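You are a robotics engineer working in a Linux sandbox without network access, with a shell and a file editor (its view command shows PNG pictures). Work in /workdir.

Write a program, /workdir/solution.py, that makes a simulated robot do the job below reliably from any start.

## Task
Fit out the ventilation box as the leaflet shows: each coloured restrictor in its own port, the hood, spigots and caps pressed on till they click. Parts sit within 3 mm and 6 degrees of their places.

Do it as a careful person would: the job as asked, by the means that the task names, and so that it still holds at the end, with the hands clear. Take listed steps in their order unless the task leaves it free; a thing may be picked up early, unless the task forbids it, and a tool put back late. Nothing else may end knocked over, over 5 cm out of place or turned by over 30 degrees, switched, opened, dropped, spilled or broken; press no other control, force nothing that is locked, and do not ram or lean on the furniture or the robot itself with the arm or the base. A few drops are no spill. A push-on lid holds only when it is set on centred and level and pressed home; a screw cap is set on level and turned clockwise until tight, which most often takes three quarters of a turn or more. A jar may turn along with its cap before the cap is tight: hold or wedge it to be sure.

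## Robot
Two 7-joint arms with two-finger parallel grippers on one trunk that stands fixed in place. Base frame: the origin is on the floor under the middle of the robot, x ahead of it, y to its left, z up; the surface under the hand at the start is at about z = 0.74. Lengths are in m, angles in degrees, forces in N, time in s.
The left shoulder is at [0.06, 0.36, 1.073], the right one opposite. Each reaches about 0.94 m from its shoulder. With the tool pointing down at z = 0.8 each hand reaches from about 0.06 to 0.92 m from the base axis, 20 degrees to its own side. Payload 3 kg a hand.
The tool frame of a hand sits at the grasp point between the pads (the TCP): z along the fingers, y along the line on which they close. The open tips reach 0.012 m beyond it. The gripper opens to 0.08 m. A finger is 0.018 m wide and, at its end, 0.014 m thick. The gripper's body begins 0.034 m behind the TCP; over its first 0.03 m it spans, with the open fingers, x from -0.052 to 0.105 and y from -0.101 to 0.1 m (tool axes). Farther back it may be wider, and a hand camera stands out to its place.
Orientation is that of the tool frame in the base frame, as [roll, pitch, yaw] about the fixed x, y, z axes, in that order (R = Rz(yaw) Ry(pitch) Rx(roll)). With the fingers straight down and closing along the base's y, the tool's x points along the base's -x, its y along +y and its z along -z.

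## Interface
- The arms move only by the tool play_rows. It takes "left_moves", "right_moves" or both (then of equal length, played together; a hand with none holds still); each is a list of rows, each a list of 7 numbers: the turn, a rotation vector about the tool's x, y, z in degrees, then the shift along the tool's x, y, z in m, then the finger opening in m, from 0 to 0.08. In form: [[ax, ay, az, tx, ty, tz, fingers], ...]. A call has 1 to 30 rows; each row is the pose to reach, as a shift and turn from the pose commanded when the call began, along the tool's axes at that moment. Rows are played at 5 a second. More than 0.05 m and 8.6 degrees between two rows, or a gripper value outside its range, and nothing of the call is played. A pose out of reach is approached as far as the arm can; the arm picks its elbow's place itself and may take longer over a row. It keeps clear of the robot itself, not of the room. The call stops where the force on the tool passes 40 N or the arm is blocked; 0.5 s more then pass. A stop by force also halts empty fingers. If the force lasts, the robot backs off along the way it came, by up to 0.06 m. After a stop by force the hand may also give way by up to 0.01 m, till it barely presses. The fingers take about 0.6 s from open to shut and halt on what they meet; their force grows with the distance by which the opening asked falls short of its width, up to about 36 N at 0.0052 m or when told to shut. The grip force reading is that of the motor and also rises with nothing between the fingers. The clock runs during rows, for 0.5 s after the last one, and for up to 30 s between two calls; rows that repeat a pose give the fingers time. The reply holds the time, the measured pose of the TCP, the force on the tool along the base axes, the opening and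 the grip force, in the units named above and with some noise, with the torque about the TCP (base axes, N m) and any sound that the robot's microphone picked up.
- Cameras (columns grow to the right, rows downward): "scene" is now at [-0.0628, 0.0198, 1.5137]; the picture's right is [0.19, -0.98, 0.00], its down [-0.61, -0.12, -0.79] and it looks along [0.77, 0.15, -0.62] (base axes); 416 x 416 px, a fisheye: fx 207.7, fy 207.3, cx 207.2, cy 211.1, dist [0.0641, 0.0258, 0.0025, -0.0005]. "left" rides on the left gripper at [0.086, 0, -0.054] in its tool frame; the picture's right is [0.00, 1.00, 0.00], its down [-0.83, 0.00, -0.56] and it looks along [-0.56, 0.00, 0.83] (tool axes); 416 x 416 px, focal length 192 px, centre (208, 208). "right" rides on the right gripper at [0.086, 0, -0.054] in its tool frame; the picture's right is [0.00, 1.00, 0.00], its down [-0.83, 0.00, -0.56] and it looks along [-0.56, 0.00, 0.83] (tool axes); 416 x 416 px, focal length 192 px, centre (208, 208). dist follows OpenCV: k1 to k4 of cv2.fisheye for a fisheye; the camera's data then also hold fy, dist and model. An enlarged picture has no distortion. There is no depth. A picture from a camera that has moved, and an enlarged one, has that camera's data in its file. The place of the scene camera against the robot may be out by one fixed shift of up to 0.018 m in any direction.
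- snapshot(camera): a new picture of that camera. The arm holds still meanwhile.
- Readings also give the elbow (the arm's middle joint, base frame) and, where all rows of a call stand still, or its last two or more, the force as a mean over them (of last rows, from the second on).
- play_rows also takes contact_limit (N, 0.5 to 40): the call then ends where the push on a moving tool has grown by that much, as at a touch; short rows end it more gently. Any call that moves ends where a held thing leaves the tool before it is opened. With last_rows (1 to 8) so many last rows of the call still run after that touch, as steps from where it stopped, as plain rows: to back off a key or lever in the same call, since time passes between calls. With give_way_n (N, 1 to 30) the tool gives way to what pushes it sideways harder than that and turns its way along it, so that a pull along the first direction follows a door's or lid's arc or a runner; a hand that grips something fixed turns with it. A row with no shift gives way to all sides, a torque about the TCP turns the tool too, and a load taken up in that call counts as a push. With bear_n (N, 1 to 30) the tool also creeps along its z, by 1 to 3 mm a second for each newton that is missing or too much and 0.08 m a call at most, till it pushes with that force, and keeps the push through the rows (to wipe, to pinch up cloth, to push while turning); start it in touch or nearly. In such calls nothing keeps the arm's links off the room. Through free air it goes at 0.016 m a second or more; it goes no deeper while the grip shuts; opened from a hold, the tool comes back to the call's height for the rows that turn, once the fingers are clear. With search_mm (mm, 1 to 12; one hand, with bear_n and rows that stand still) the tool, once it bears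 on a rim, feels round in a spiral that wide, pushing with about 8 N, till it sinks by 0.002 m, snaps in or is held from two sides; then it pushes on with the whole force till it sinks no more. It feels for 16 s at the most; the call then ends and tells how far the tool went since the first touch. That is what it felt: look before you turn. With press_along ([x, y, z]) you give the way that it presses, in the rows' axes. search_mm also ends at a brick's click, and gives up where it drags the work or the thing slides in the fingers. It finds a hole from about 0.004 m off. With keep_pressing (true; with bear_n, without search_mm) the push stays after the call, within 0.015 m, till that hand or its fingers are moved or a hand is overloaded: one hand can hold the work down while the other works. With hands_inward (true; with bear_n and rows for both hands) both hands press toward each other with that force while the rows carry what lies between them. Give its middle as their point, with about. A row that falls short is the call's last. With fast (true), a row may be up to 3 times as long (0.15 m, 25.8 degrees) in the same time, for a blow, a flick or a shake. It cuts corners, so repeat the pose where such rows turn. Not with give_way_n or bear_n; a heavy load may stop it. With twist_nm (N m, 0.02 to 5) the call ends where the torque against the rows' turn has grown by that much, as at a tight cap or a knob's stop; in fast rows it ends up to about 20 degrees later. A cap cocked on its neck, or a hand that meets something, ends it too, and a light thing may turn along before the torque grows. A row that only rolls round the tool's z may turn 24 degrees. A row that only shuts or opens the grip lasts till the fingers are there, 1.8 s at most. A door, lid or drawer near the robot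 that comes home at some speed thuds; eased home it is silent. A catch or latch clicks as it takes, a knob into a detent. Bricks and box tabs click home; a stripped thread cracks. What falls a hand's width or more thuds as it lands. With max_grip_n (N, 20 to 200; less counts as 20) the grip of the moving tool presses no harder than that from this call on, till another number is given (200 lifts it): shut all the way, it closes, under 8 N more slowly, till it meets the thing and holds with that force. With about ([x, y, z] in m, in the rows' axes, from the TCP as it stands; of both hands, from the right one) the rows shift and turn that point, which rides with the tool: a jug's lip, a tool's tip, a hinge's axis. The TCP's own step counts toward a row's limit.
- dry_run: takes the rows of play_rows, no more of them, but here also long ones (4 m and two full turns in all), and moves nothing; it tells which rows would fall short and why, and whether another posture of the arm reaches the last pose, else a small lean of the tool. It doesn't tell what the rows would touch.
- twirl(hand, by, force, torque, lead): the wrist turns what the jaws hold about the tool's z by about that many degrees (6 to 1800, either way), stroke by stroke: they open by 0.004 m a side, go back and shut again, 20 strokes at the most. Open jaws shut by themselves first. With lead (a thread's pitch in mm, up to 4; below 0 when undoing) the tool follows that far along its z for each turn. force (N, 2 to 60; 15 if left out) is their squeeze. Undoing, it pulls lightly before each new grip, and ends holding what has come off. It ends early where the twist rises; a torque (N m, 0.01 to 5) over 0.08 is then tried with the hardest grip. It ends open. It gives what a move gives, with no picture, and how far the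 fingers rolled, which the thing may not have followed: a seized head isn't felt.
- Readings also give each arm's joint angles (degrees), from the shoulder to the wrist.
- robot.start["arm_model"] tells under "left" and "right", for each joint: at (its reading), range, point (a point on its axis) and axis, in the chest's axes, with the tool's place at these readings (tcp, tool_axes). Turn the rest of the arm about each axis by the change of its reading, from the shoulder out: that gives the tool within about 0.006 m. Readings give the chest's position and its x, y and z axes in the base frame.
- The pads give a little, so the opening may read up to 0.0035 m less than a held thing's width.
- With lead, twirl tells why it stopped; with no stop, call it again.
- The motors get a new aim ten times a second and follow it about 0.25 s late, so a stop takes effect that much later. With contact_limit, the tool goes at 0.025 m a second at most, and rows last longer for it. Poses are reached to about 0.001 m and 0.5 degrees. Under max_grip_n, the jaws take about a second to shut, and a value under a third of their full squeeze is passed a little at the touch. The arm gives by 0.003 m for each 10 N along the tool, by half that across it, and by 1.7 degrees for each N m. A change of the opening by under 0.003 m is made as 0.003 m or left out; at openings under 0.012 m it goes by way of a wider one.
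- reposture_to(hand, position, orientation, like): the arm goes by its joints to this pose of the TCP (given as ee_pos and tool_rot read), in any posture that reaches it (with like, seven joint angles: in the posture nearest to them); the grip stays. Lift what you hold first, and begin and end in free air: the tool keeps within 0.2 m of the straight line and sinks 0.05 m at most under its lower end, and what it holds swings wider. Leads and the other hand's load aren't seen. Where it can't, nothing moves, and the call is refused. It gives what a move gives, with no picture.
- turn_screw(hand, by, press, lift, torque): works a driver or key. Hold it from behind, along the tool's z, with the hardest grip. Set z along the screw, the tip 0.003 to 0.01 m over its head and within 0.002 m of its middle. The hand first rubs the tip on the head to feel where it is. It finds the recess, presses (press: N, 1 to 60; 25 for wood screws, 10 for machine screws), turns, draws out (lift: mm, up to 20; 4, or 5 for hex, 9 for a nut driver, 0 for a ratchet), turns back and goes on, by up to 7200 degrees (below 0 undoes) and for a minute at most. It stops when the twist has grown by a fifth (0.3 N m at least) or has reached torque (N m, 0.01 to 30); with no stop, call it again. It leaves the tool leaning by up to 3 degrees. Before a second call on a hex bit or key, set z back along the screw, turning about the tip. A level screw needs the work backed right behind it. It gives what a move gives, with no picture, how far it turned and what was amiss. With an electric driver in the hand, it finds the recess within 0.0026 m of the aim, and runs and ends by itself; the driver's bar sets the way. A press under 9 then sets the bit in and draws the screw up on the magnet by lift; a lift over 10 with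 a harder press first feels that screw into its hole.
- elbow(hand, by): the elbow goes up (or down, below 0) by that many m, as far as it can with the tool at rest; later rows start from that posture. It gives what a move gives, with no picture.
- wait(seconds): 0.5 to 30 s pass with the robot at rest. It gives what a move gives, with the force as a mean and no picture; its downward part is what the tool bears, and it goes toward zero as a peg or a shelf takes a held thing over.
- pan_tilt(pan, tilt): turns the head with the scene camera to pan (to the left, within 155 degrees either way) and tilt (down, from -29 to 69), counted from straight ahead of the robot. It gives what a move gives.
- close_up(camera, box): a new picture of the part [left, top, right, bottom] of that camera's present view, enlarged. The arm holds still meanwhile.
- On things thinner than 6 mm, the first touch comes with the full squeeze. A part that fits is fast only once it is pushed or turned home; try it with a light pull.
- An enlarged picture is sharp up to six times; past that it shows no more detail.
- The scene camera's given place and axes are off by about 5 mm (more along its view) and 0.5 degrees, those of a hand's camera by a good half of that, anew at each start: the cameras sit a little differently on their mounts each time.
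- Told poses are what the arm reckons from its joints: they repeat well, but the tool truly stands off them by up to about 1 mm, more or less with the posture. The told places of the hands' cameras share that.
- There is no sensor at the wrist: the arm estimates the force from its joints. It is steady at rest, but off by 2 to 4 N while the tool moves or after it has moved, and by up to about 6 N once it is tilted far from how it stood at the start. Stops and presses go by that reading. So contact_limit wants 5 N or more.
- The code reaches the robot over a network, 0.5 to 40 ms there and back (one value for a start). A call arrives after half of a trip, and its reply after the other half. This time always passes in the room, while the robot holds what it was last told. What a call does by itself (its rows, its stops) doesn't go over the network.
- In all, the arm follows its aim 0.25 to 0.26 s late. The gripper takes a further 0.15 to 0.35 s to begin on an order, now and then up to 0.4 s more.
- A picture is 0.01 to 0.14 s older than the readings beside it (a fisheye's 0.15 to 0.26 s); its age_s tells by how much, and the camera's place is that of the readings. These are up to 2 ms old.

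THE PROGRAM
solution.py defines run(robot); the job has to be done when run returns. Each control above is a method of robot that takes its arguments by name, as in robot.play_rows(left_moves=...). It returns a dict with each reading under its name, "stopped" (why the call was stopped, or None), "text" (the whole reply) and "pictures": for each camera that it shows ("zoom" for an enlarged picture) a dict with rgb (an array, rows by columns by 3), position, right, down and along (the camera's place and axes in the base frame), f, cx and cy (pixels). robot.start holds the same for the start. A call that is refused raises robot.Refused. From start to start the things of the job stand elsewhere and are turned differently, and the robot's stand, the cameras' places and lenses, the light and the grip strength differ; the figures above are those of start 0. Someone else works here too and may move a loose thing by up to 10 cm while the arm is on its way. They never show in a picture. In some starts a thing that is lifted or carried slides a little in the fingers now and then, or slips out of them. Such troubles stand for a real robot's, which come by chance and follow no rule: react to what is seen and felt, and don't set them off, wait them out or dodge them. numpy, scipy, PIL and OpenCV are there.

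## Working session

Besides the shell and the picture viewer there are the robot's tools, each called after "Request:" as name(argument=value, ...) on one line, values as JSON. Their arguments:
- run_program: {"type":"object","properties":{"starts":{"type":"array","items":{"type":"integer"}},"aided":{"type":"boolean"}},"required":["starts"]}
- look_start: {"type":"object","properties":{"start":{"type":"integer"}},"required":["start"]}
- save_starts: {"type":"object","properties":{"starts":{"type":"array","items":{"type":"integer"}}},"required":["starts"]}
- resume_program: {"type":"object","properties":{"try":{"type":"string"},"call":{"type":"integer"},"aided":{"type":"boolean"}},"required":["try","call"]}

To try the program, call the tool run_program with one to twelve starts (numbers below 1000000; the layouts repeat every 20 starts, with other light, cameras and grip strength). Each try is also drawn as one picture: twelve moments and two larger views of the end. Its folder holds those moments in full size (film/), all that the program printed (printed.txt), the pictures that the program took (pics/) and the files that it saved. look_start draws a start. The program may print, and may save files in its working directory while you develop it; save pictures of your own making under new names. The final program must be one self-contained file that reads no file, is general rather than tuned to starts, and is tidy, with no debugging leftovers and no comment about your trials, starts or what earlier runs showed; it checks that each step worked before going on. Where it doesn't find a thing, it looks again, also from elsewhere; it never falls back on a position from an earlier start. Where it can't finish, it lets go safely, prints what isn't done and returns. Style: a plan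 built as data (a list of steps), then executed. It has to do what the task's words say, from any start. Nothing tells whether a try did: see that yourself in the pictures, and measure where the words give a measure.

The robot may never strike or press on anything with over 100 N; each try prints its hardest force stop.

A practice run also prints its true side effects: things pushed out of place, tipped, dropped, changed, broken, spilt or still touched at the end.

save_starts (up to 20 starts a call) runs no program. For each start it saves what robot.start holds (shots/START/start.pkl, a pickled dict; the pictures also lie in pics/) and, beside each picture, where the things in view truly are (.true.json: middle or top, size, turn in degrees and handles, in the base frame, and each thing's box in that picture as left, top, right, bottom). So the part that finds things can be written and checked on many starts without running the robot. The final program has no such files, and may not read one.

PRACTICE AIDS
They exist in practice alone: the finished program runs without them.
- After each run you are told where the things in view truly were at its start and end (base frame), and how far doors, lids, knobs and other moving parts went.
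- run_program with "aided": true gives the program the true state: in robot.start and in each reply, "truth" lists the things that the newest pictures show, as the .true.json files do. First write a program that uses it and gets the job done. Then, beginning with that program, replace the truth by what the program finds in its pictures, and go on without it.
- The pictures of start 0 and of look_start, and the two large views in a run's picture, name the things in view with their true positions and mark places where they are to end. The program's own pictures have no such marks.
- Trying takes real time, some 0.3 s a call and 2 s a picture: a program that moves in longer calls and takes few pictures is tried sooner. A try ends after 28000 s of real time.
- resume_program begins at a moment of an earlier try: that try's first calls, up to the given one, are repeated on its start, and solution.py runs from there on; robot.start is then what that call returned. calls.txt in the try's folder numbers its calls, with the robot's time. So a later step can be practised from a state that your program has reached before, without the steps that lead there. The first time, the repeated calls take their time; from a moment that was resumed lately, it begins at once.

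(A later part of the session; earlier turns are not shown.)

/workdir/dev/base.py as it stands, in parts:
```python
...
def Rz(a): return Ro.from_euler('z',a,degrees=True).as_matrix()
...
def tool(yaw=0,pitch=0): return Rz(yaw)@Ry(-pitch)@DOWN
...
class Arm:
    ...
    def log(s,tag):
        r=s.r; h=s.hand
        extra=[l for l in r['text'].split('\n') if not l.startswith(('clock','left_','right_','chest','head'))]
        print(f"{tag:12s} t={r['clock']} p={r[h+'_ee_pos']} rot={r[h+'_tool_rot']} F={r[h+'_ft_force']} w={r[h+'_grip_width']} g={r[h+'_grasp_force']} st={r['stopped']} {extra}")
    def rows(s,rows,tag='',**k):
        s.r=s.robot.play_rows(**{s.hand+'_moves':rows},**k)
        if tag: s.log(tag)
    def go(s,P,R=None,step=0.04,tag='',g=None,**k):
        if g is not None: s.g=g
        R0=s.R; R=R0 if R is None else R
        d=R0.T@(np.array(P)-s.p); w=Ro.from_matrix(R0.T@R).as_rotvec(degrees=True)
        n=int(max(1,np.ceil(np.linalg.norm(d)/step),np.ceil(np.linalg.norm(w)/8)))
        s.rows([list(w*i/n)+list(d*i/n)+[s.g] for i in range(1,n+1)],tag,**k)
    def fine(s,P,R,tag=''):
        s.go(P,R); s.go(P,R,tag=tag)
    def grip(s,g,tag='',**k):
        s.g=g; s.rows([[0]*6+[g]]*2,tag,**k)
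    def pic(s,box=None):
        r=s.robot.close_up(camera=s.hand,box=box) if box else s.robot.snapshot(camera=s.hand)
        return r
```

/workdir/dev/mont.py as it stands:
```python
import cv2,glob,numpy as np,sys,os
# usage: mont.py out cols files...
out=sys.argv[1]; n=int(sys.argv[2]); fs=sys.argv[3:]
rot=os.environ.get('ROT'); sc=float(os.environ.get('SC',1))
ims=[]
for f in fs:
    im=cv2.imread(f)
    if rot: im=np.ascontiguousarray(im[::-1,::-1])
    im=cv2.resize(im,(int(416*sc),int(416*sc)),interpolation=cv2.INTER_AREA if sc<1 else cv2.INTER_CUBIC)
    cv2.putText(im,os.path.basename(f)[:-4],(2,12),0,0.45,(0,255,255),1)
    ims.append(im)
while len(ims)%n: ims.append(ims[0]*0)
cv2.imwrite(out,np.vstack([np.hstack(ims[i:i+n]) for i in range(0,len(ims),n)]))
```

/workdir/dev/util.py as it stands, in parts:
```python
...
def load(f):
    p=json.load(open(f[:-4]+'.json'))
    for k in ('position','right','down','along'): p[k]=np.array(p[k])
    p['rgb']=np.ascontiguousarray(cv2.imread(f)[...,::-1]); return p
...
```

View /tmp/a.png

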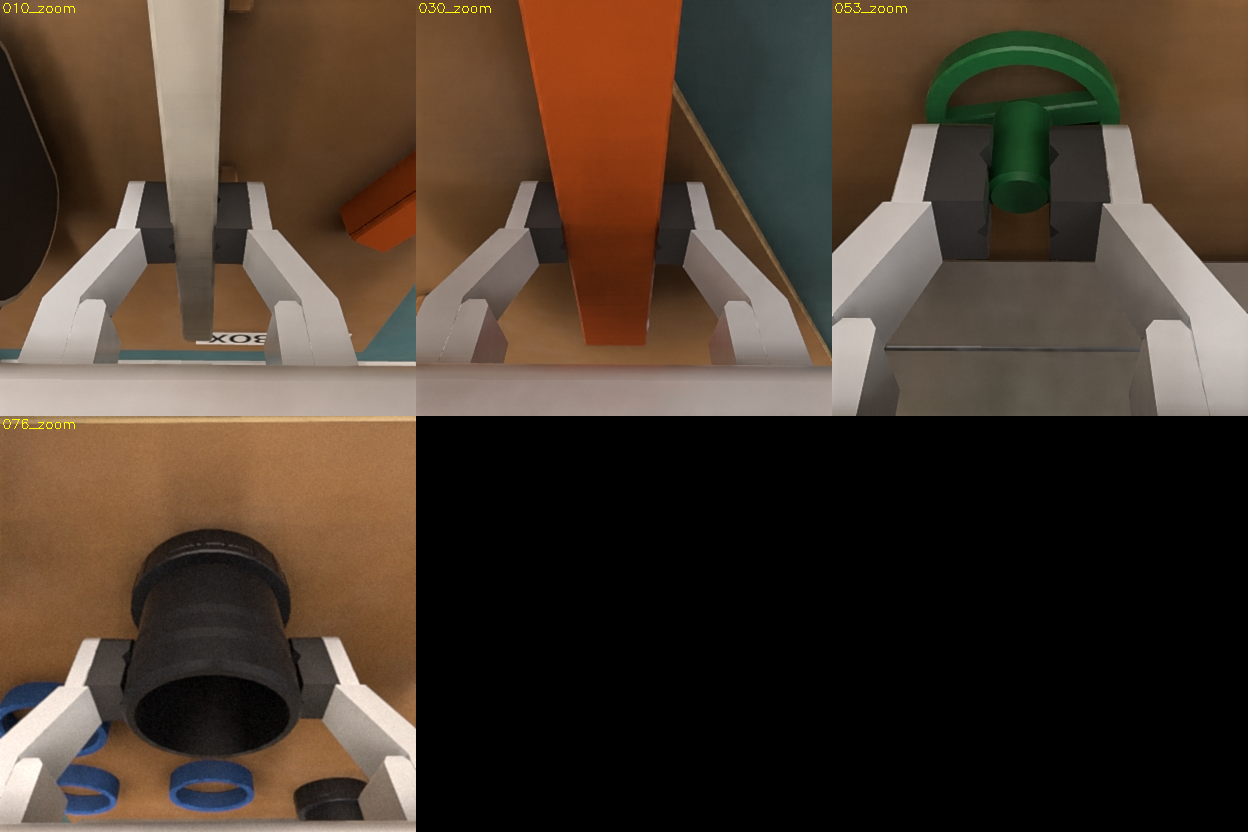

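```bash
cd /workdir; d=$(ls -d runs/*_start0 | tail -1); grep -iE "click|sound|heard" $d/printed.txt | cut -c300-700; grep "^insert" $d/printed.txt | cut -c300-700; ls -ld --time-style=full-iso runs/* | awk '{print $7,$9}' | cut -c1-8,19-; ls -l --time-style=full-iso runs/005_start*/printed.txt runs/009*/printed.txt | awk '{print $7,$9}'| cut -c1-8,19-
```

```text
about the tool's z of: [250.0, -140.0]", "stopped in row 11 (left hand): the force on the tool changed by as much as was asked; the commanded pose now lies on the row's line, as far along as the tool got"]
out the tool's z of: [250.0, -120.0]", "stopped in row 7 (left hand): the force on the tool changed by as much as was asked; the commanded pose now lies on the row's line, as far along as the tool got"]
07:49:31 runs/002_start1
07:51:14 runs/003_start0
07:52:26 runs/004_start0
07:54:22 runs/005_start0
07:54:21 runs/005_start1
07:54:52 runs/005_start11
07:54:21 runs/005_start15
07:55:20 runs/005_start2
07:55:15 runs/005_start3
07:54:52 runs/005_start4
07:54:22 runs/005_start5
07:54:50 runs/005_start6
07:54:50 runs/005_start7
07:57:28 runs/006_start0
07:59:43 runs/007_start0
08:02:00 runs/008_start11
08:07:48 runs/009_start0
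07:53:59 runs/005_start0/printed.txt
07:53:58 runs/005_start1/printed.txt
07:54:29 runs/005_start11/printed.txt
07:53:57 runs/005_start15/printed.txt
07:54:57 runs/005_start2/printed.txt
07:54:55 runs/005_start3/printed.txt
07:54:30 runs/005_start4/printed.txt
07:53:58 runs/005_start5/printed.txt
07:54:26 runs/005_start6/printed.txt
07:54:29 runs/005_start7/printed.txt
08:07:12 runs/009_start0/printed.txt
```

```bash
cd /workdir; python - <<'E'
s=open('dev/base.py').read()
s=s.replace("if not l.startswith(('clock','left_','right_','chest','head'))]","if not l.startswith(('clock','left_','right_','chest','head','stopped in')) and 'joints allow' not in l]")
s=s.replace("st={r['stopped']} {extra}","st={(r['stopped'] or '')[:70]} {extra} {[k for k in r if not k.startswith(('left_','right_','chest','head','clock','text','stopped','pictures','truth')) and 'allow' not in k]}").replace(" rot={r[h+'_tool_rot']}","")
open('dev/base.py','w').write(s)
E
cat dev/base.py > solution.py; cat >> solution.py <<'E'
def run(robot):
    L=Arm(robot,'left'); Rr=Arm(robot,'right')
    H=np.array([0.712,0.119,0]); Y=-91.0
    def hp(x,y,z): return H+Rz(Y)@[x,y,z]
    def tr(n):
        r=L.robot.snapshot(camera='left')
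        print('   truth',[(t['name'][:9],t['centre'],t['yaw'],t['tilt']) for t in r['truth'] if (n in t['name'] or 'hous' in t['name']) and t['centre'][2]>0.78])
    a=L; a.g=0; R=tool(-1)
    def press(n):
        for i in range(n):
            a.rows([[0,0,0,0,0,0.001,a.g],[0,0,0,0,0,0.002,a.g]],'press')
            if a.r['stopped']: break
    press(9); tr('hood')
    a.rows([[0,0,0,0,0,-0.012,a.g]],'pull')
    a.rows([[0,0,0,0,0,-0.004,a.g]],'pull')
    a.grip(0.045,'open')
    a.go(hp(-0.105,0,0.93),R); tr('hood')
    # cap
    a.go([0.556,0.337,0.93],R,g=0.075); a.fine([0.556,0.337,0.82],R)
    a.go([0.556,0.337,0.765],R,0.015,'down')
    a.grip(0,'shut'); a.pic([80,150,336,406])
    a.go([0.556,0.337,0.9],R,0.02,'lift'); 
    a.go(hp(0.05,0.045,0.9),R);a.fine(hp(0.05,0.045,0.865),R,'hover'); tr('cap')
    a.go(hp(0.05,0.045,0.843),R,0.003,'insert',contact_limit=8); tr('cap')
    press(9); tr('cap')
    a.grip(0.07,'open')
    a.go(hp(0.05,0.045,0.95),R); tr('cap')
    # spigot
    a.go([0.55,-0.059,0.95],R,g=0.075); a.fine([0.55,-0.059,0.85],R)
    a.go([0.55,-0.059,0.790],R,0.015,'down')
    a.grip(0,'shut')
    a.go([0.55,-0.059,0.93],R,0.02,'lift'); 
    a.go(hp(0.05,-0.045,0.93),R);a.fine(hp(0.05,-0.045,0.89),R,'hover'); tr('spig')
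    a.go(hp(0.05,-0.045,0.865),R,0.003,'insert',contact_limit=8); tr('spig')
    press(9); tr('spig')
    a.grip(0.07,'open')
    a.go(hp(0.05,-0.045,0.95),R); tr('spig')
    # seal
    R4=tool(-46)
    a.go([0.653,-0.2,0.9],R4,g=0.075); a.fine([0.653,-0.2,0.82],R4,'over')
    a.go([0.653,-0.2,0.7635],R4,0.015,'down')
    a.grip(0,'shut'); a.pic([80,150,336,406])
    a.go([0.653,-0.2,0.93],R4,0.02,'lift'); tr('seal')
    a.go(hp(0.05,-0.045,0.93),R4);a.fine(hp(0.05,-0.045,0.905),R4,'hover'); tr('seal')
    a.go(hp(0.05,-0.045,0.855),R4,0.003,'insert',contact_limit=8); tr('seal')
    a.grip(0.07,'open')
    a.go(hp(0.05,-0.045,0.95),R4); tr('seal')
    a.pic([80,30,336,286])
E
```

```text
(no output)
```

Request:
resume_program(try="runs/009_start0", call=33, aided=true)

```text
start 0: the program ran to its end; ended at 127 s after 84 calls; force stops 0; side effects: ab spigot0 is still touched; picture: runs/010_start0/film.png
truly, at the start (base frame, m): air distribution housing middle [0.712, 0.119, 0.793], turned -91.0 degrees; pleated filter middle [0.71, 0.369, 0.785], turned -91.0 degrees; green flow restrictor middle [0.559, 0.193, 0.76], turned 100.0 degrees; yellow flow restrictor middle [0.512, 0.032, 0.76], turned 12.0 degrees; red flow restrictor middle [0.583, 0.022, 0.76], turned -1.0 degrees; yellow flow restrictor middle [0.561, 0.101, 0.76], turned -91.0 degrees; blue duct seal middle [0.653, -0.2, 0.754], turned -91.0 degrees; blue duct seal middle [0.652, -0.285, 0.754], turned -91.0 degrees; blue duct seal middle [0.743, -0.201, 0.754], turned -91.0 degrees; blue duct seal middle [0.746, -0.297, 0.754], turned -101.0 degrees; orange filter hood middle [0.734, 0.501, 0.759], turned -121.0 degrees; black duct spigot middle [0.55, -0.059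, 0.774], turned 158.0 degrees; black duct spigot middle [0.563, -0.199, 0.774], turned -91.0 degrees; black duct spigot middle [0.505, -0.312, 0.772], turned 130.0 degrees; black duct spigot middle [0.772, -0.109, 0.774], turned -63.0 degrees; white blanking cap middle [0.556, 0.337, 0.757], turned -100.0 degrees
truly, at the end (base frame, m): air distribution housing middle [0.709, 0.119, 0.793], turned -91.0 degrees; yellow flow restrictor middle [0.512, 0.032, 0.76], turned 12.0 degrees; red flow restrictor middle [0.584, 0.022, 0.76], turned -1.0 degrees; yellow flow restrictor middle [0.562, 0.101, 0.76], turned -91.0 degrees; blue duct seal middle [0.653, -0.2, 0.754], turned -91.0 degrees; blue duct seal middle [0.652, -0.285, 0.754], turned -91.0 degrees; blue duct seal middle [0.743, -0.201, 0.754], turned -91.0 degrees; blue duct seal middle [0.746, -0.297, 0.754], turned -101.0 degrees; orange filter hood middle [0.71, 0.224, 0.839], turned -91.0 degrees; black duct spigot middle [0.665, 0.068, 0.928], turned 160.0 degrees; black duct spigot middle [0.563, -0.199, 0.774], turned -91.0 degrees; black duct spigot middle [0.505, -0.312, 0.772], turned 130.0 degrees; black duct spigot middle [0.772, -0.11, 0.774], turned -63.0 degrees; white blanking cap middle [0.752, 0.068, 0.838], turned -100.0 degrees; white blanking cap middle [0.608, 0.523, 0.757], turned -119.0 degrees; brown kitting board middle [0.767, 0.104, 0.752], turned -91.0 degrees
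2, 1.5, 8.2] w=0.0472 g=35.7 st= [] []
press        t=95.1 p=[0.6665, 0.0697, 0.8712] F=[0.1, 2.0, 11.6] w=0.0472 g=36.1 st= [] []
press        t=96.1 p=[0.6667, 0.0697, 0.8711] F=[-1.2, 3.4, 15.1] w=0.0472 g=36.1 st= [] []
press        t=97.0 p=[0.667, 0.0699, 0.8711] F=[-2.0, 2.2, 18.1] w=0.0472 g=35.9 st= [] []
press        t=97.9 p=[0.6668, 0.07, 0.8699] F=[-4.4, 4.4, 20.7] w=0.0472 g=36.1 st= ['heard: snap'] ['heard']
press        t=98.9 p=[0.6668, 0.07, 0.8699] F=[-6.0, 5.5, 24.7] w=0.0472 g=36.0 st= [] []
press        t=99.8 p=[0.6669, 0.0699, 0.8699] F=[-7.5, 6.1, 28.3] w=0.0472 g=36.0 st= [] []
press        t=100.7 p=[0.6669, 0.0699, 0.8699] F=[-9.0, 7.0, 32.0] w=0.0472 g=36.1 st= [] []
   truth [('air distr', [0.712, 0.119, 0.793], -91.0, 0), ('black duc', [0.667, 0.07, 0.854], 159.0, 0)]
open         t=102.9 p=[0.6669, 0.0699, 0.8698] F=[0.1, 0.6, 0.7] w=0.0702 g=0.0 st= [] []
   truth [('air distr', [0.712, 0.119, 0.793], -91.0, 0), ('black duc', [0.667, 0.07, 0.854], 159.0, 0)]
over         t=108.3 p=[0.6494, -0.1927, 0.8571] F=[0.0, 0.3, -0.2] w=0.0752 g=0.0 st= ['left hand out of reach, approached as far as the arm can: row 1 (row 1: the arm is stretched; short by 0.01 m and 0.0 degrees)'] ['left hand out of reach, approached as far as the arm can']
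down         t=109.5 p=[0.6489, -0.1929, 0.8301] F=[0.7, 2.0, 0.0] w=0.0752 g=0.0 st= ['left hand out of reach, approached as far as the arm can: row 3 (row 3: the arm is stretched; short by 0.014 m and 0.0 degrees)'] ['left hand out of reach, approached as far as the arm can']
shut         t=111.4 p=[0.6489, -0.193, 0.8302] F=[0.7, 1.9, -0.1] w=0.0 g=27.4 st= [] []
lift         t=112.6 p=[0.6488, -0.1948, 0.8709] F=[0.7, -0.3, -0.1] w=0.0 g=27.2 st= ['left hand out of reach, approached as far as the arm can: row 3 (row 3: the arm is stretched; short by 0.009 m and 0.0 degrees)'] ['left hand out of reach, approached as far as the arm can']
   truth [('air distr', [0.712, 0.119, 0.793], -91.0, 0)]
hover        t=116.3 p=[0.6661, 0.0694, 0.9051] F=[0.7, -0.1, 0.4] w=0.0 g=27.0 st= [] []
   truth [('air distr', [0.712, 0.119, 0.793], -91.0, 0)]
insert       t=120.0 p=[0.6674, 0.07, 0.8671] F=[4.1, 0.7, 0.4] w=0.0 g=27.2 st=stopped in row 16 (left hand): the force on the tool changed by as muc [] []
   truth [('air distr', [0.712, 0.119, 0.793], -91.0, 0)]
open         t=125.8 p=[0.6675, 0.0702, 0.8674] F=[4.0, 1.5, 2.7] w=0.0 g=0.2 st= [] []
   truth [('air distr', [0.709, 0.119, 0.793], -91.0, 0)]
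```

```bash
cd /workdir; d=$(ls -d runs/*_start0* | tail -1); sed -e "s/('air distr', \[0.712, 0.119, 0.793\], -91.0, 0)/H/; s/st= \[\] \[\]//" $d/printed.txt | cut -c1-330; python dev/mont.py /tmp/a.png 3 $(ls $d/pics/*zoom.png | tail -3)
```

```text
press        t=40.1 p=[0.7139, 0.224, 0.8482] F=[-0.3, 0.5, 4.5] w=0.0256 g=35.9 
press        t=41.0 p=[0.7144, 0.224, 0.8481] F=[-1.2, 0.8, 8.3] w=0.0256 g=35.9 
press        t=42.0 p=[0.7148, 0.2245, 0.8478] F=[-0.7, 1.3, 11.3] w=0.0256 g=35.9 
press        t=42.9 p=[0.7152, 0.2244, 0.8477] F=[-1.5, 1.5, 14.8] w=0.0256 g=35.7 
press        t=43.8 p=[0.7153, 0.2242, 0.8463] F=[0.2, 3.9, 16.2] w=0.0256 g=35.3 
press        t=44.7 p=[0.7153, 0.2242, 0.8462] F=[-2.7, 2.3, 21.8] w=0.0256 g=36.1 
press        t=45.7 p=[0.7154, 0.2242, 0.8462] F=[-3.6, 2.8, 24.1] w=0.0256 g=35.8 
press        t=46.6 p=[0.7154, 0.2242, 0.8461] F=[-4.9, 3.0, 26.4] w=0.0256 g=35.5 
press        t=47.5 p=[0.7154, 0.2241, 0.8461] F=[-6.4, 3.2, 29.4] w=0.0256 g=35.9 
   truth [H, ('orange fi', [0.715, 0.224, 0.839], -91.0, 0)]
pull         t=48.3 p=[0.7154, 0.2242, 0.846] F=[2.3, 2.0, 9.1] w=0.0256 g=35.9 
pull         t=49.0 p=[0.7139, 0.2242, 0.8465] F=[1.6, 0.9, 2.4] w=0.0256 g=35.9 
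open         t=50.4 p=[0.714, 0.2233, 0.8453] F=[0.1, 0.1, 0.1] w=0.0454 g=0.1 
   truth [H, ('orange fi', [0.713, 0.224, 0.839], -91.0, 0)]
down         t=56.2 p=[0.5557, 0.3372, 0.7647] F=[-0.5, 0.3, 0.1] w=0.0752 g=0.0 
shut         t=58.1 p=[0.5556, 0.3372, 0.7644] F=[-0.1, 0.3, 0.0] w=0.0565 g=35.8 
lift         t=60.0 p=[0.5565, 0.3369, 0.9004] F=[0.4, 0.7, -0.9] w=0.0565 g=35.8 
hover        t=63.8 p=[0.7566, 0.0695, 0.8641] F=[1.0, -0.8, -0.9] w=0.0565 g=36.0 
   truth [H, ('white bla', [0.758, 0.069, 0.856], -100.0, 1)]
insert       t=66.0 p=[0.7566, 0.0686, 0.8507] F=[0.1, 0.7, 0.6] w=0.0565 g=35.9 st=stopped in row 8 (left hand): the force on the tool changed by as much [] []
   truth [H, ('white bla', [0.758, 0.068, 0.843], -100.0, 5)]
press        t=67.0 p=[0.7567, 0.0686, 0.8506] F=[-1.0, 1.2, 4.0] w=0.0565 g=35.7 
press        t=67.9 p=[0.7567, 0.0686, 0.8506] F=[-2.4, 1.9, 7.0] w=0.0565 g=36.0 
press        t=68.8 p=[0.7569, 0.0688, 0.8499] F=[-3.0, 2.2, 9.4] w=0.0565 g=35.8 
press        t=69.8 p=[0.7569, 0.0688, 0.8492] F=[-4.6, 3.0, 11.7] w=0.0565 g=35.8 
press        t=70.7 p=[0.7568, 0.0688, 0.8491] F=[-3.4, 3.4, 13.9] w=0.0565 g=35.6 
press        t=71.6 p=[0.7568, 0.0688, 0.8491] F=[-8.1, 4.5, 17.6] w=0.0565 g=35.6 
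press        t=72.5 p=[0.7568, 0.0688, 0.849] F=[-7.1, 5.1, 20.9] w=0.0565 g=35.3 
press        t=73.5 p=[0.7568, 0.0688, 0.849] F=[-8.8, 5.8, 24.1] w=0.0565 g=36.1 
press        t=74.4 p=[0.7569, 0.0688, 0.849] F=[-10.6, 6.5, 27.1] w=0.0565 g=36.1 
   truth [H, ('white bla', [0.758, 0.068, 0.842], -101.0, 9)]
open         t=76.7 p=[0.7575, 0.0684, 0.8498] F=[0.5, 1.0, 0.9] w=0.0706 g=0.1 
   truth [H, ('white bla', [0.755, 0.069, 0.838], -100.0, 0)]
down         t=83.0 p=[0.5506, -0.0586, 0.7898] F=[0.5, -0.3, -0.9] w=0.0752 g=0.1 
shut         t=84.8 p=[0.5502, -0.0588, 0.79] F=[1.1, 1.5, -0.5] w=0.0472 g=36.4 
lift         t=86.9 p=[0.5498, -0.0592, 0.9301] F=[0.7, 0.1, -1.4] w=0.0472 g=35.5 
hover        t=90.1 p=[0.6665, 0.0696, 0.8906] F=[-0.4, 0.6, -0.8] w=0.0472 g=36.0 
   truth [H, ('black duc', [0.667, 0.069, 0.875], 158.0, 0)]
insert       t=92.3 p=[0.6663, 0.0701, 0.8714] F=[1.3, 0.3, 1.2] w=0.0472 g=36.0 st=stopped in row 8 (left hand): the force on the tool changed by as much [] []
   truth [H, ('black duc', [0.667, 0.07, 0.855], 158.0, 0)]
press        t=93.3 p=[0.6663, 0.07, 0.8713] F=[0.1, 0.8, 5.1] w=0.0472 g=35.8 
press        t=94.2 p=[0.6663, 0.0698, 0.8713] F=[1.2, 1.5, 8.2] w=0.0472 g=35.7 
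press        t=95.1 p=[0.6665, 0.0697, 0.8712] F=[0.1, 2.0, 11.6] w=0.0472 g=36.1 
press        t=96.1 p=[0.6667, 0.0697, 0.8711] F=[-1.2, 3.4, 15.1] w=0.0472 g=36.1 
press        t=97.0 p=[0.667, 0.0699, 0.8711] F=[-2.0, 2.2, 18.1] w=0.0472 g=35.9 
press        t=97.9 p=[0.6668, 0.07, 0.8699] F=[-4.4, 4.4, 20.7] w=0.0472 g=36.1 st= ['heard: snap'] ['heard']
press        t=98.9 p=[0.6668, 0.07, 0.8699] F=[-6.0, 5.5, 24.7] w=0.0472 g=36.0 
press        t=99.8 p=[0.6669, 0.0699, 0.8699] F=[-7.5, 6.1, 28.3] w=0.0472 g=36.0 
press        t=100.7 p=[0.6669, 0.0699, 0.8699] F=[-9.0, 7.0, 32.0] w=0.0472 g=36.1 
   truth [H, ('black duc', [0.667, 0.07, 0.854], 159.0, 0)]
open         t=102.9 p=[0.6669, 0.0699, 0.8698] F=[0.1, 0.6, 0.7] w=0.0702 g=0.0 
   truth [H, ('black duc', [0.667, 0.07, 0.854], 159.0, 0)]
over         t=108.3 p=[0.6494, -0.1927, 0.8571] F=[0.0, 0.3, -0.2] w=0.0752 g=0.0 st= ['left hand out of reach, approached as far as the arm can: row 1 (row 1: the arm is stretched; short by 0.01 m and 0.0 degrees)'] ['left hand out of reach, approached as far as the arm can']
down         t=109.5 p=[0.6489, -0.1929, 0.8301] F=[0.7, 2.0, 0.0] w=0.0752 g=0.0 st= ['left hand out of reach, approached as far as the arm can: row 3 (row 3: the arm is stretched; short by 0.014 m and 0.0 degrees)'] ['left hand out of reach, approached as far as the arm can']
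shut         t=111.4 p=[0.6489, -0.193, 0.8302] F=[0.7, 1.9, -0.1] w=0.0 g=27.4 
lift         t=112.6 p=[0.6488, -0.1948, 0.8709] F=[0.7, -0.3, -0.1] w=0.0 g=27.2 st= ['left hand out of reach, approached as far as the arm can: row 3 (row 3: the arm is stretched; short by 0.009 m and 0.0 degrees)'] ['left hand out of reach, approached as far as the arm can']
   truth [H]
hover        t=116.3 p=[0.6661, 0.0694, 0.9051] F=[0.7, -0.1, 0.4] w=0.0 g=27.0 
   truth [H]
insert       t=120.0 p=[0.6674, 0.07, 0.8671] F=[4.1, 0.7, 0.4] w=0.0 g=27.2 st=stopped in row 16 (left hand): the force on the tool changed by as muc [] []
   truth [H]
open         t=125.8 p=[0.6675, 0.0702, 0.8674] F=[4.0, 1.5, 2.7] w=0.0 g=0.2 
   truth [('air distr', [0.709, 0.119, 0.793], -91.0, 0)]
```

View /tmp/a.png

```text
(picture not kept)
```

```bash
cd /workdir; cat dev/base.py > solution.py; cat >> solution.py <<'E'
def run(robot):
    L=Arm(robot,'left'); Rr=Arm(robot,'right')
    H=np.array([0.712,0.119,0]); Y=-91.0
    def hp(x,y,z): return H+Rz(Y)@[x,y,z]
    def tr(n):
        r=robot.snapshot(camera=a.hand)
        print('   truth',[(t['name'][:9],t['centre'],t['yaw'],t['tilt']) for t in r['truth'] if (n in t['name'] or 'hous' in t['name']) and t['centre'][2]>0.78])
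    a=L; a.g=0; R=tool(-1)
    def press(n,s=0.004):
        for i in range(n):
            a.rows([[0,0,0,0,0,s/2,a.g],[0,0,0,0,0,s,a.g]],'press')
            if a.r['stopped']: break
    a.grip(0.04,'open'); a.go(hp(-0.105,0,0.875),R); a.grip(0.0); tr('hood')
    a.go(hp(-0.105,0,0.855),R,0.003,'touch',contact_limit=8)
    press(6); tr('hood')
    a.go(hp(-0.105,0,0.875),R); a.grip(0.04); a.go(hp(-0.105,0,0.846),R,0.01); a.grip(0,'shut')
    press(4,-0.002); tr('hood'); press(6); a.grip(0.04,'open')
    a.go(hp(-0.105,0,0.93),R); tr('hood')
    # cap
    a.go([0.556,0.337,0.93],R,g=0.075); a.fine([0.556,0.337,0.82],R)
    a.go([0.556,0.337,0.765],R,0.015)
    a.grip(0,'shut')
    a.go([0.556,0.337,0.9],R,0.03); 
    a.go(hp(0.05,0.045,0.9),R);a.fine(hp(0.05,0.044,0.865),R,'hover'); tr('cap')
    a.go(hp(0.05,0.044,0.843),R,0.003,'insert',contact_limit=8); tr('cap')
    a.grip(0.066,'open'); a.go(hp(0.05,0.045,0.87),R); a.grip(0.0)
    a.go(hp(0.05,0.045,0.853),R,0.003,'touch',contact_limit=8)
    press(5); tr('cap')
    a.go(hp(0.05,0.045,0.95),R); a.go([0.4,0.5,1.05])
    # spigot
    a=Rr; a.r=L.r
    a.go([0.563,-0.199,0.95],R,g=0.075); a.fine([0.563,-0.199,0.85],R)
    a.go([0.563,-0.199,0.790],R,0.015)
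    a.grip(0,'shut')
    a.go([0.563,-0.199,0.93],R,0.03); 
    a.go(hp(0.135,-0.045,0.93),R);a.fine(hp(0.135,-0.045,0.89),R,'hover'); tr('spig')
    a.go(hp(0.135,-0.045,0.865),R,0.003,'insert',contact_limit=8)
    press(5); tr('spig')
    a.grip(0.07,'open')
    a.go(hp(0.135,-0.045,0.93),R)
    # seal
    R4=tool(44)
    a.go([0.653,-0.2,0.93],R4,g=0.075); a.fine([0.653,-0.2,0.82],R4,'over')
    a.go([0.653,-0.2,0.7635],R4,0.015,'down')
    a.grip(0,'shut'); a.pic([80,150,336,406])
    a.go([0.653,-0.2,0.93],R4,0.03,'lift')
    a.go(hp(0.135,-0.045,0.93),R4);a.fine(hp(0.135,-0.045,0.905),R4,'hover'); tr('seal')
    a.go(hp(0.135,-0.045,0.855),R4,0.003,'insert',contact_limit=8); tr('seal'); a.pic([80,150,336,406])
    press(3)
    a.grip(0.07,'open')
    a.go(hp(0.135,-0.045,0.95),R4); tr('seal')
    a.pic([128,60,288,220])
E
```

```text
(no output)
```

Request:
resume_program(try="runs/009_start0", call=33, aided=true)

```text
start 0: the program ran to its end; ended at 141 s after 94 calls; force stops 1, the hardest at 42 N; side effects: none; picture: runs/011_start0/film.png
truly, at the start (base frame, m): air distribution housing middle [0.712, 0.119, 0.793], turned -91.0 degrees; pleated filter middle [0.71, 0.369, 0.785], turned -91.0 degrees; green flow restrictor middle [0.559, 0.193, 0.76], turned 100.0 degrees; yellow flow restrictor middle [0.512, 0.032, 0.76], turned 12.0 degrees; red flow restrictor middle [0.583, 0.022, 0.76], turned -1.0 degrees; yellow flow restrictor middle [0.561, 0.101, 0.76], turned -91.0 degrees; blue duct seal middle [0.653, -0.2, 0.754], turned -91.0 degrees; blue duct seal middle [0.652, -0.285, 0.754], turned -91.0 degrees; blue duct seal middle [0.743, -0.201, 0.754], turned -91.0 degrees; blue duct seal middle [0.746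, -0.297, 0.754], turned -101.0 degrees; orange filter hood middle [0.734, 0.501, 0.759], turned -121.0 degrees; black duct spigot middle [0.55, -0.059, 0.774], turned 158.0 degrees; black duct spigot middle [0.563, -0.199, 0.774], turned -91.0 degrees; black duct spigot middle [0.505, -0.312, 0.772], turned 130.0 degrees; black duct spigot middle [0.772, -0.109, 0.774], turned -63.0 degrees; white blanking cap middle [0.556, 0.337, 0.757], turned -100.0 degrees
truly, at the end (base frame, m): air distribution housing middle [0.712, 0.119, 0.793], turned -91.0 degrees; green flow restrictor middle [0.559, 0.193, 0.76], turned 100.0 degrees; yellow flow restrictor middle [0.512, 0.032, 0.76], turned 12.0 degrees; red flow restrictor middle [0.584, 0.022, 0.76], turned -1.0 degrees; yellow flow restrictor middle [0.562, 0.101, 0.76], turned -91.0 degrees; blue duct seal middle [0.659, -0.021, 0.873], turned -76.0 degrees; blue duct seal middle [0.652, -0.285, 0.754], turned -91.0 degrees; blue duct seal middle [0.743, -0.201, 0.754], turned -91.0 degrees; blue duct seal middle [0.746, -0.297, 0.754], turned -101.0 degrees; orange filter hood middle [0.716, 0.224, 0.839], turned -91.0 degrees; black duct spigot middle [0.551, -0.059, 0.774], turned 158.0 degrees; black duct spigot middle [0.667, -0.014, 0.854], turned -90.0 degrees; black duct spigot middle [0.505, -0.312, 0.772], turned 130.0 degrees; black duct spigot middle [0.772, -0.11, 0.774], turned -63.0 degrees; white blanking cap middle [0.755, 0.069, 0.837], turned -101.0 degrees; white blanking cap middle [0.608, 0.523, 0.757], turned -119.0 degrees
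] F=[-4.5, -2.2, 22.2] w=0.0479 g=36.5 st= ['stops so far: 1, the hardest at 42 N'] ['stops so far']
press        t=117.4 p=[0.6668, -0.014, 0.8702] F=[-4.5, -3.8, 26.8] w=0.0479 g=35.7 st= ['stops so far: 1, the hardest at 42 N'] ['stops so far']
press        t=118.3 p=[0.6668, -0.014, 0.8702] F=[-6.9, -5.2, 32.2] w=0.0479 g=36.5 st= ['stops so far: 1, the hardest at 42 N'] ['stops so far']
   truth [('air distr', [0.712, 0.119, 0.793], -91.0, 0), ('black duc', [0.667, -0.014, 0.854], -90.0, 0)]
open         t=120.5 p=[0.6675, -0.0142, 0.8699] F=[1.9, 0.1, -0.6] w=0.0698 g=0.0 st= ['stops so far: 1, the hardest at 42 N'] ['stops so far']
over         t=125.3 p=[0.6521, -0.2008, 0.8193] F=[1.1, 1.4, -2.0] w=0.0749 g=0.1 st= ['stops so far: 1, the hardest at 42 N'] ['stops so far']
down         t=126.6 p=[0.6537, -0.1999, 0.7638] F=[0.9, -0.6, 0.6] w=0.0749 g=0.1 st= ['stops so far: 1, the hardest at 42 N'] ['stops so far']
shut         t=128.6 p=[0.6535, -0.1995, 0.7639] F=[1.2, -0.6, -0.3] w=0.0259 g=35.7 st= ['stops so far: 1, the hardest at 42 N'] ['stops so far']
lift         t=130.4 p=[0.6526, -0.2001, 0.9301] F=[0.9, 0.1, -1.2] w=0.0259 g=36.0 st= ['stops so far: 1, the hardest at 42 N'] ['stops so far']
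hover        t=133.4 p=[0.6646, -0.0156, 0.9038] F=[0.8, 0.7, -1.0] w=0.0259 g=35.7 st= ['stops so far: 1, the hardest at 42 N'] ['stops so far']
   truth [('air distr', [0.712, 0.119, 0.793], -91.0, 0), ('blue duct', [0.664, -0.016, 0.895], -88.0, 0)]
insert       t=135.3 p=[0.6648, -0.0153, 0.8938] F=[1.9, 0.3, 0.2] w=0.0259 g=35.2 st=stopped in row 7 (right hand): the force on the tool changed by as muc ['stops so far: 1, the hardest at 42 N'] ['stops so far']
   truth [('air distr', [0.712, 0.119, 0.793], -91.0, 0), ('blue duct', [0.664, -0.016, 0.885], -89.0, 0)]
press        t=136.2 p=[0.6649, -0.0153, 0.8938] F=[0.3, -1.0, 6.8] w=0.0259 g=35.3 st= ['stops so far: 1, the hardest at 42 N'] ['stops so far']
press        t=137.2 p=[0.6649, -0.0153, 0.8938] F=[-1.0, -2.0, 14.0] w=0.0259 g=35.9 st= ['stops so far: 1, the hardest at 42 N'] ['stops so far']
press        t=138.1 p=[0.665, -0.0153, 0.8938] F=[-2.2, -3.0, 19.9] w=0.0259 g=36.1 st= ['stops so far: 1, the hardest at 42 N'] ['stops so far']
open         t=140.2 p=[0.6653, -0.0153, 0.8933] F=[0.7, -0.1, -0.6] w=0.0698 g=0.0 st= ['stops so far: 1, the hardest at 42 N'] ['stops so far']
   truth [('air distr', [0.712, 0.119, 0.793], -91.0, 0), ('blue duct', [0.659, -0.021, 0.873], -76.0, 49)]
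```

```bash
cd /workdir; d=$(ls -d runs/*_start0* | tail -1); sed -e "s/('air distr', \[0.712, 0.119, 0.793\], -91.0, 0)/H/; s/st= \[\] \[\]//; s/  */ /g; s/stopped in row/STOP/; s/the force on the tool changed by as muc//; s/ g=[0-9.]*//" $d/printed.txt | cut -c1-200 | head -48; python dev/mont.py /tmp/a.png 3 $(ls $d/pics/*zoom.png | tail -3)
```

```text
open t=40.3 p=[0.7136, 0.2241, 0.8478] F=[1.0, -1.3, -0.3] w=0.0403 
 truth [H, ('orange fi', [0.713, 0.224, 0.841], -91.0, 0)]
touch t=44.5 p=[0.7145, 0.2238, 0.8643] F=[-0.2, 1.9, 1.2] w=0.0 st=STOP 7 (left hand): h [] []
press t=45.4 p=[0.7146, 0.2238, 0.8641] F=[0.4, 2.3, 7.4] w=0.0 
press t=46.4 p=[0.715, 0.2237, 0.8639] F=[-2.4, 3.2, 14.7] w=0.0 
press t=47.3 p=[0.7158, 0.2235, 0.8627] F=[-2.2, 3.6, 18.5] w=0.0 
press t=48.2 p=[0.7158, 0.2235, 0.8626] F=[-5.8, 4.1, 25.7] w=0.0 
press t=49.2 p=[0.7158, 0.2234, 0.8626] F=[-9.4, 5.2, 33.7] w=0.0 
press t=50.2 p=[0.7169, 0.224, 0.8632] F=[0.4, -0.6, 1.6] w=0.004 st=STOP 2 (left hand): the force on the tool passed its limit a ['stops so far: 1, the hardest at 42 N'] ['stops so far']
 truth [H, ('orange fi', [0.715, 0.224, 0.839], -91.0, 0)]
shut t=55.3 p=[0.7138, 0.224, 0.8466] F=[0.4, 1.6, 0.2] w=0.0256 st= ['stops so far: 1, the hardest at 42 N'] ['stops so far']
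press t=56.3 p=[0.7141, 0.2239, 0.8482] F=[0.8, 0.9, -0.6] w=0.0256 st= ['stops so far: 1, the hardest at 42 N'] ['stops so far']
press t=57.2 p=[0.7138, 0.224, 0.8504] F=[0.4, 0.4, -1.3] w=0.0256 st= ['stops so far: 1, the hardest at 42 N'] ['stops so far']
press t=58.1 p=[0.7138, 0.2238, 0.8522] F=[0.6, 0.2, -0.4] w=0.0256 st= ['stops so far: 1, the hardest at 42 N'] ['stops so far']
press t=59.1 p=[0.714, 0.2241, 0.8544] F=[-0.5, -0.1, -0.8] w=0.0256 st= ['stops so far: 1, the hardest at 42 N'] ['stops so far']
 truth [H, ('orange fi', [0.715, 0.224, 0.847], -91.0, 0)]
press t=60.0 p=[0.7141, 0.224, 0.8507] F=[0.7, 1.1, 0.2] w=0.0256 st= ['stops so far: 1, the hardest at 42 N'] ['stops so far']
press t=61.0 p=[0.7142, 0.2241, 0.8464] F=[-0.1, 0.8, 1.8] w=0.0256 st= ['stops so far: 1, the hardest at 42 N'] ['stops so far']
press t=61.9 p=[0.7144, 0.2241, 0.8463] F=[-2.9, 1.4, 7.8] w=0.0256 st= ['stops so far: 1, the hardest at 42 N'] ['stops so far']
press t=62.8 p=[0.7145, 0.2242, 0.8463] F=[-3.5, 2.7, 15.3] w=0.0256 st= ['stops so far: 1, the hardest at 42 N'] ['stops so far']
press t=63.7 p=[0.7145, 0.2242, 0.8462] F=[-6.9, 2.8, 22.3] w=0.0256 st= ['stops so far: 1, the hardest at 42 N'] ['stops so far']
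press t=64.7 p=[0.7146, 0.2241, 0.8462] F=[-10.7, 4.0, 29.9] w=0.0256 st= ['stops so far: 1, the hardest at 42 N'] ['stops so far']
open t=66.8 p=[0.7147, 0.2242, 0.8462] F=[-0.4, 0.2, 0.8] w=0.0403 st= ['stops so far: 1, the hardest at 42 N'] ['stops so far']
 truth [H, ('orange fi', [0.716, 0.224, 0.839], -91.0, 0)]
shut t=74.8 p=[0.5566, 0.3376, 0.7653] F=[1.0, 0.1, -0.6] w=0.0565 st= ['stops so far: 1, the hardest at 42 N'] ['stops so far']
hover t=80.3 p=[0.7548, 0.0685, 0.8654] F=[0.1, 0.8, -0.9] w=0.0565 st= ['stops so far: 1, the hardest at 42 N'] ['stops so far']
 truth [H, ('white bla', [0.755, 0.068, 0.857], -100.0, 0)]
insert t=82.3 p=[0.7552, 0.0684, 0.852] F=[-0.1, 0.7, 0.3] w=0.0565 st=STOP 7 (left hand): h ['stops so far: 1, the hardest at 42 N'] ['stops so far']
 truth [H, ('white bla', [0.755, 0.068, 0.843], -100.0, 0)]
open t=83.5 p=[0.7551, 0.068, 0.8523] F=[0.0, 0.6, -0.4] w=0.0662 st= ['stops so far: 1, the hardest at 42 N'] ['stops so far']
touch t=87.8 p=[0.7567, 0.0682, 0.8594] F=[0.6, 0.8, 0.8] w=0.0 st=STOP 6 (left hand): h ['stops so far: 1, the hardest at 42 N'] ['stops so far']
press t=88.8 p=[0.7567, 0.0678, 0.8592] F=[0.2, 0.8, 5.4] w=0.0 st= ['stops so far: 1, the hardest at 42 N'] ['stops so far']
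press t=89.7 p=[0.7567, 0.0678, 0.8591] F=[-1.2, 0.7, 12.1] w=0.0 st= ['stops so far: 1, the hardest at 42 N'] ['stops so far']
press t=90.6 p=[0.7565, 0.0683, 0.8582] F=[-4.9, 2.7, 16.8] w=0.0 st= ['heard: snap', 'stops so far: 1, the hardest at 42 N'] ['heard', 'stops so far']
press t=91.6 p=[0.7565, 0.0683, 0.8582] F=[-8.0, 5.1, 23.4] w=0.0 st= ['stops so far: 1, the hardest at 42 N'] ['stops so far']
press t=92.5 p=[0.7566, 0.0683, 0.8582] F=[-10.9, 6.6, 30.1] w=0.0 st= ['stops so far: 1, the hardest at 42 N'] ['stops so far']
 truth [H, ('white bla', [0.755, 0.069, 0.837], -101.0, 0)]
shut t=104.8 p=[0.5628, -0.199, 0.7902] F=[0.6, 1.1, -1.2] w=0.0479 st= ['stops so far: 1, the hardest at 42 N'] ['stops so far']
hover t=111.2 p=[0.6642, -0.0144, 0.8898] F=[2.2, -1.9, -2.1] w=0.0479 st= ['stops so far: 1, the hardest at 42 N'] ['stops so far']
 truth [H, ('black duc', [0.664, -0.014, 0.873], -90.0, 0)]
insert t=113.6 p=[0.6649, -0.0148, 0.8705] F=[1.5, -0.9, -0.1] w=0.0479 st=STOP 9 (right hand):  ['stops so far: 1, the hardest at 42 N'] ['stops so far']
press t=114.6 p=[0.6652, -0.0146, 0.8705] F=[0.2, -0.5, 7.5] w=0.0479 st= ['stops so far: 1, the hardest at 42 N'] ['stops so far']
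press t=115.5 p=[0.6659, -0.0144, 0.8705] F=[0.6, 0.0, 12.1] w=0.0479 st= ['stops so far: 1, the hardest at 42 N'] ['stops so far']
press t=116.4 p=[0.6664, -0.0139, 0.8704] F=[-4.5, -2.2, 22.2] w=0.0479 st= ['stops so far: 1, the hardest at 42 N'] ['stops so far']
press t=117.4 p=[0.6668, -0.014, 0.8702] F=[-4.5, -3.8, 26.8] w=0.0479 st= ['stops so far: 1, the hardest at 42 N'] ['stops so far']
press t=118.3 p=[0.6668, -0.014, 0.8702] F=[-6.9, -5.2, 32.2] w=0.0479 st= ['stops so far: 1, the hardest at 42 N'] ['stops so far']
 truth [H, ('black duc', [0.667, -0.014, 0.854], -90.0, 0)]
open t=120.5 p=[0.6675, -0.0142, 0.8699] F=[1.9, 0.1, -0.6] w=0.0698 st= ['stops so far: 1, the hardest at 42 N'] ['stops so far']
```

View /tmp/a.png

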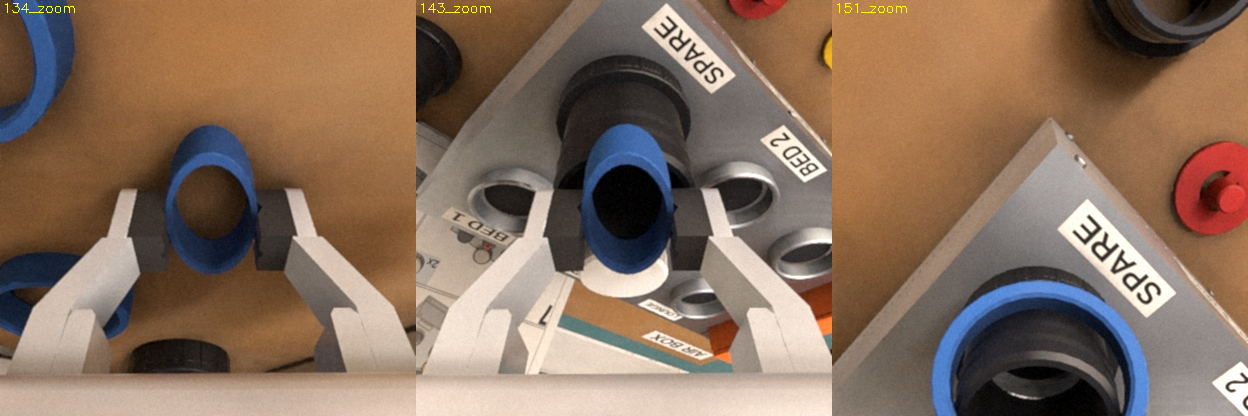

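```bash
cd /workdir; cat > dev/kin.py <<'E'
def rodrigues(axis, angle):
    x, y, z = axis
    K = np.array([[0, -z, y], [z, 0, -x], [-y, x, 0]])
    return np.eye(3) + np.sin(angle) * K + (1 - np.cos(angle)) * K @ K
class Chain:
    def __init__(s, m, chest):
        s.at=np.radians(m['at']); s.pt=np.array(m['point'])+chest; s.ax=np.array(m['axis']); s.ax/=np.linalg.norm(s.ax,axis=1)[:,None]
        s.tcp=np.array(m['tcp'])+chest; s.R=np.array(m['tool_axes']).T
    def fk(s,q):
        R=np.eye(3); t=np.zeros(3); A=[];P=[]
        for i in range(7):
            a=R@s.ax[i]; p=R@s.pt[i]+t; A.append(a); P.append(p)
            Q=rodrigues(a,q[i]-s.at[i]); R=Q@R; t=Q@(t-p)+p
        e=R@s.tcp+t; A=np.array(A); P=np.array(P)
        return e,R@s.R,np.vstack([np.cross(A,e-P).T,A.T])
E
python - <<'E'
import numpy as np,pickle
exec(open('dev/kin.py').read())
d=pickle.load(open('shots/0/start.pkl','rb'))
def ik(c,P,R):
    from scipy.spatial.transform import Rotation as Ro
    q=c.at.copy()
    for i in range(100):
        e,Q,J=c.fk(q); r=np.r_[P-e,Ro.from_matrix(R@Q.T).as_rotvec()]
        J=J.copy(); J[:,2]=0; q[2]*=0.5
        q+=np.clip(np.linalg.solve(J.T@J+1e-4*np.eye(7),J.T@r),-.2,.2)
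    return q
for h,P,obs in [('left',[0.7566,0.0683,0.858],'6.7N/4mm F=(-10.9,6.6,30)'),('left',[0.7146,0.224,0.846],'7.3N/4mm F=(-10.7,4,30)'),('right',[0.667,-0.014,0.87],'(-6.9,-5.2,32)')]:
    c=Chain(d['arm_model'][h],np.array(d['chest position'])); q=ik(c,np.array(P),np.diag([-1.,1,-1]))
    e,R,J=c.fk(q)
    for K in ([4500,4500,3500,3500,2000,2000,2000],[600,600,600,600,250,150,50]):
        C=J@np.diag(1/np.array(K))@J.T
        f=np.linalg.solve(C[:3,:3],[0,0,0.004]); print(h,obs,'->',f.round(1),(f/f[2]*30).round(1),'free dir',(C[:,2]/C[2,2]).round(2))
E
```

```text
left 6.7N/4mm F=(-10.9,6.6,30) -> [-76.2  31.9  60.2] [-38.   15.9  30. ] free dir [ 0.44 -0.18  1.   -0.7  -1.66  0.  ]
left 6.7N/4mm F=(-10.9,6.6,30) -> [-7.3  3.1  6.8] [-32.3  13.5  30. ] free dir [ 0.45 -0.19  1.   -0.75 -1.78  0.  ]
left 7.3N/4mm F=(-10.7,4,30) -> [-85.9  17.9  80.3] [-32.1   6.7  30. ] free dir [ 0.6  -0.13  1.   -0.42 -2.    0.  ]
left 7.3N/4mm F=(-10.7,4,30) -> [-9.2  1.9  9.5] [-29.   6.  30.] free dir [ 0.61 -0.13  1.   -0.45 -2.17  0.  ]
right (-6.9,-5.2,32) -> [-70.  -39.9  67.4] [-31.1 -17.7  30. ] free dir [ 0.47  0.27  1.    0.96 -1.69 -0.  ]
right (-6.9,-5.2,32) -> [-7.2 -4.1  7.9] [-27.3 -15.6  30. ] free dir [ 0.47  0.27  1.    1.04 -1.82 -0.  ]
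```

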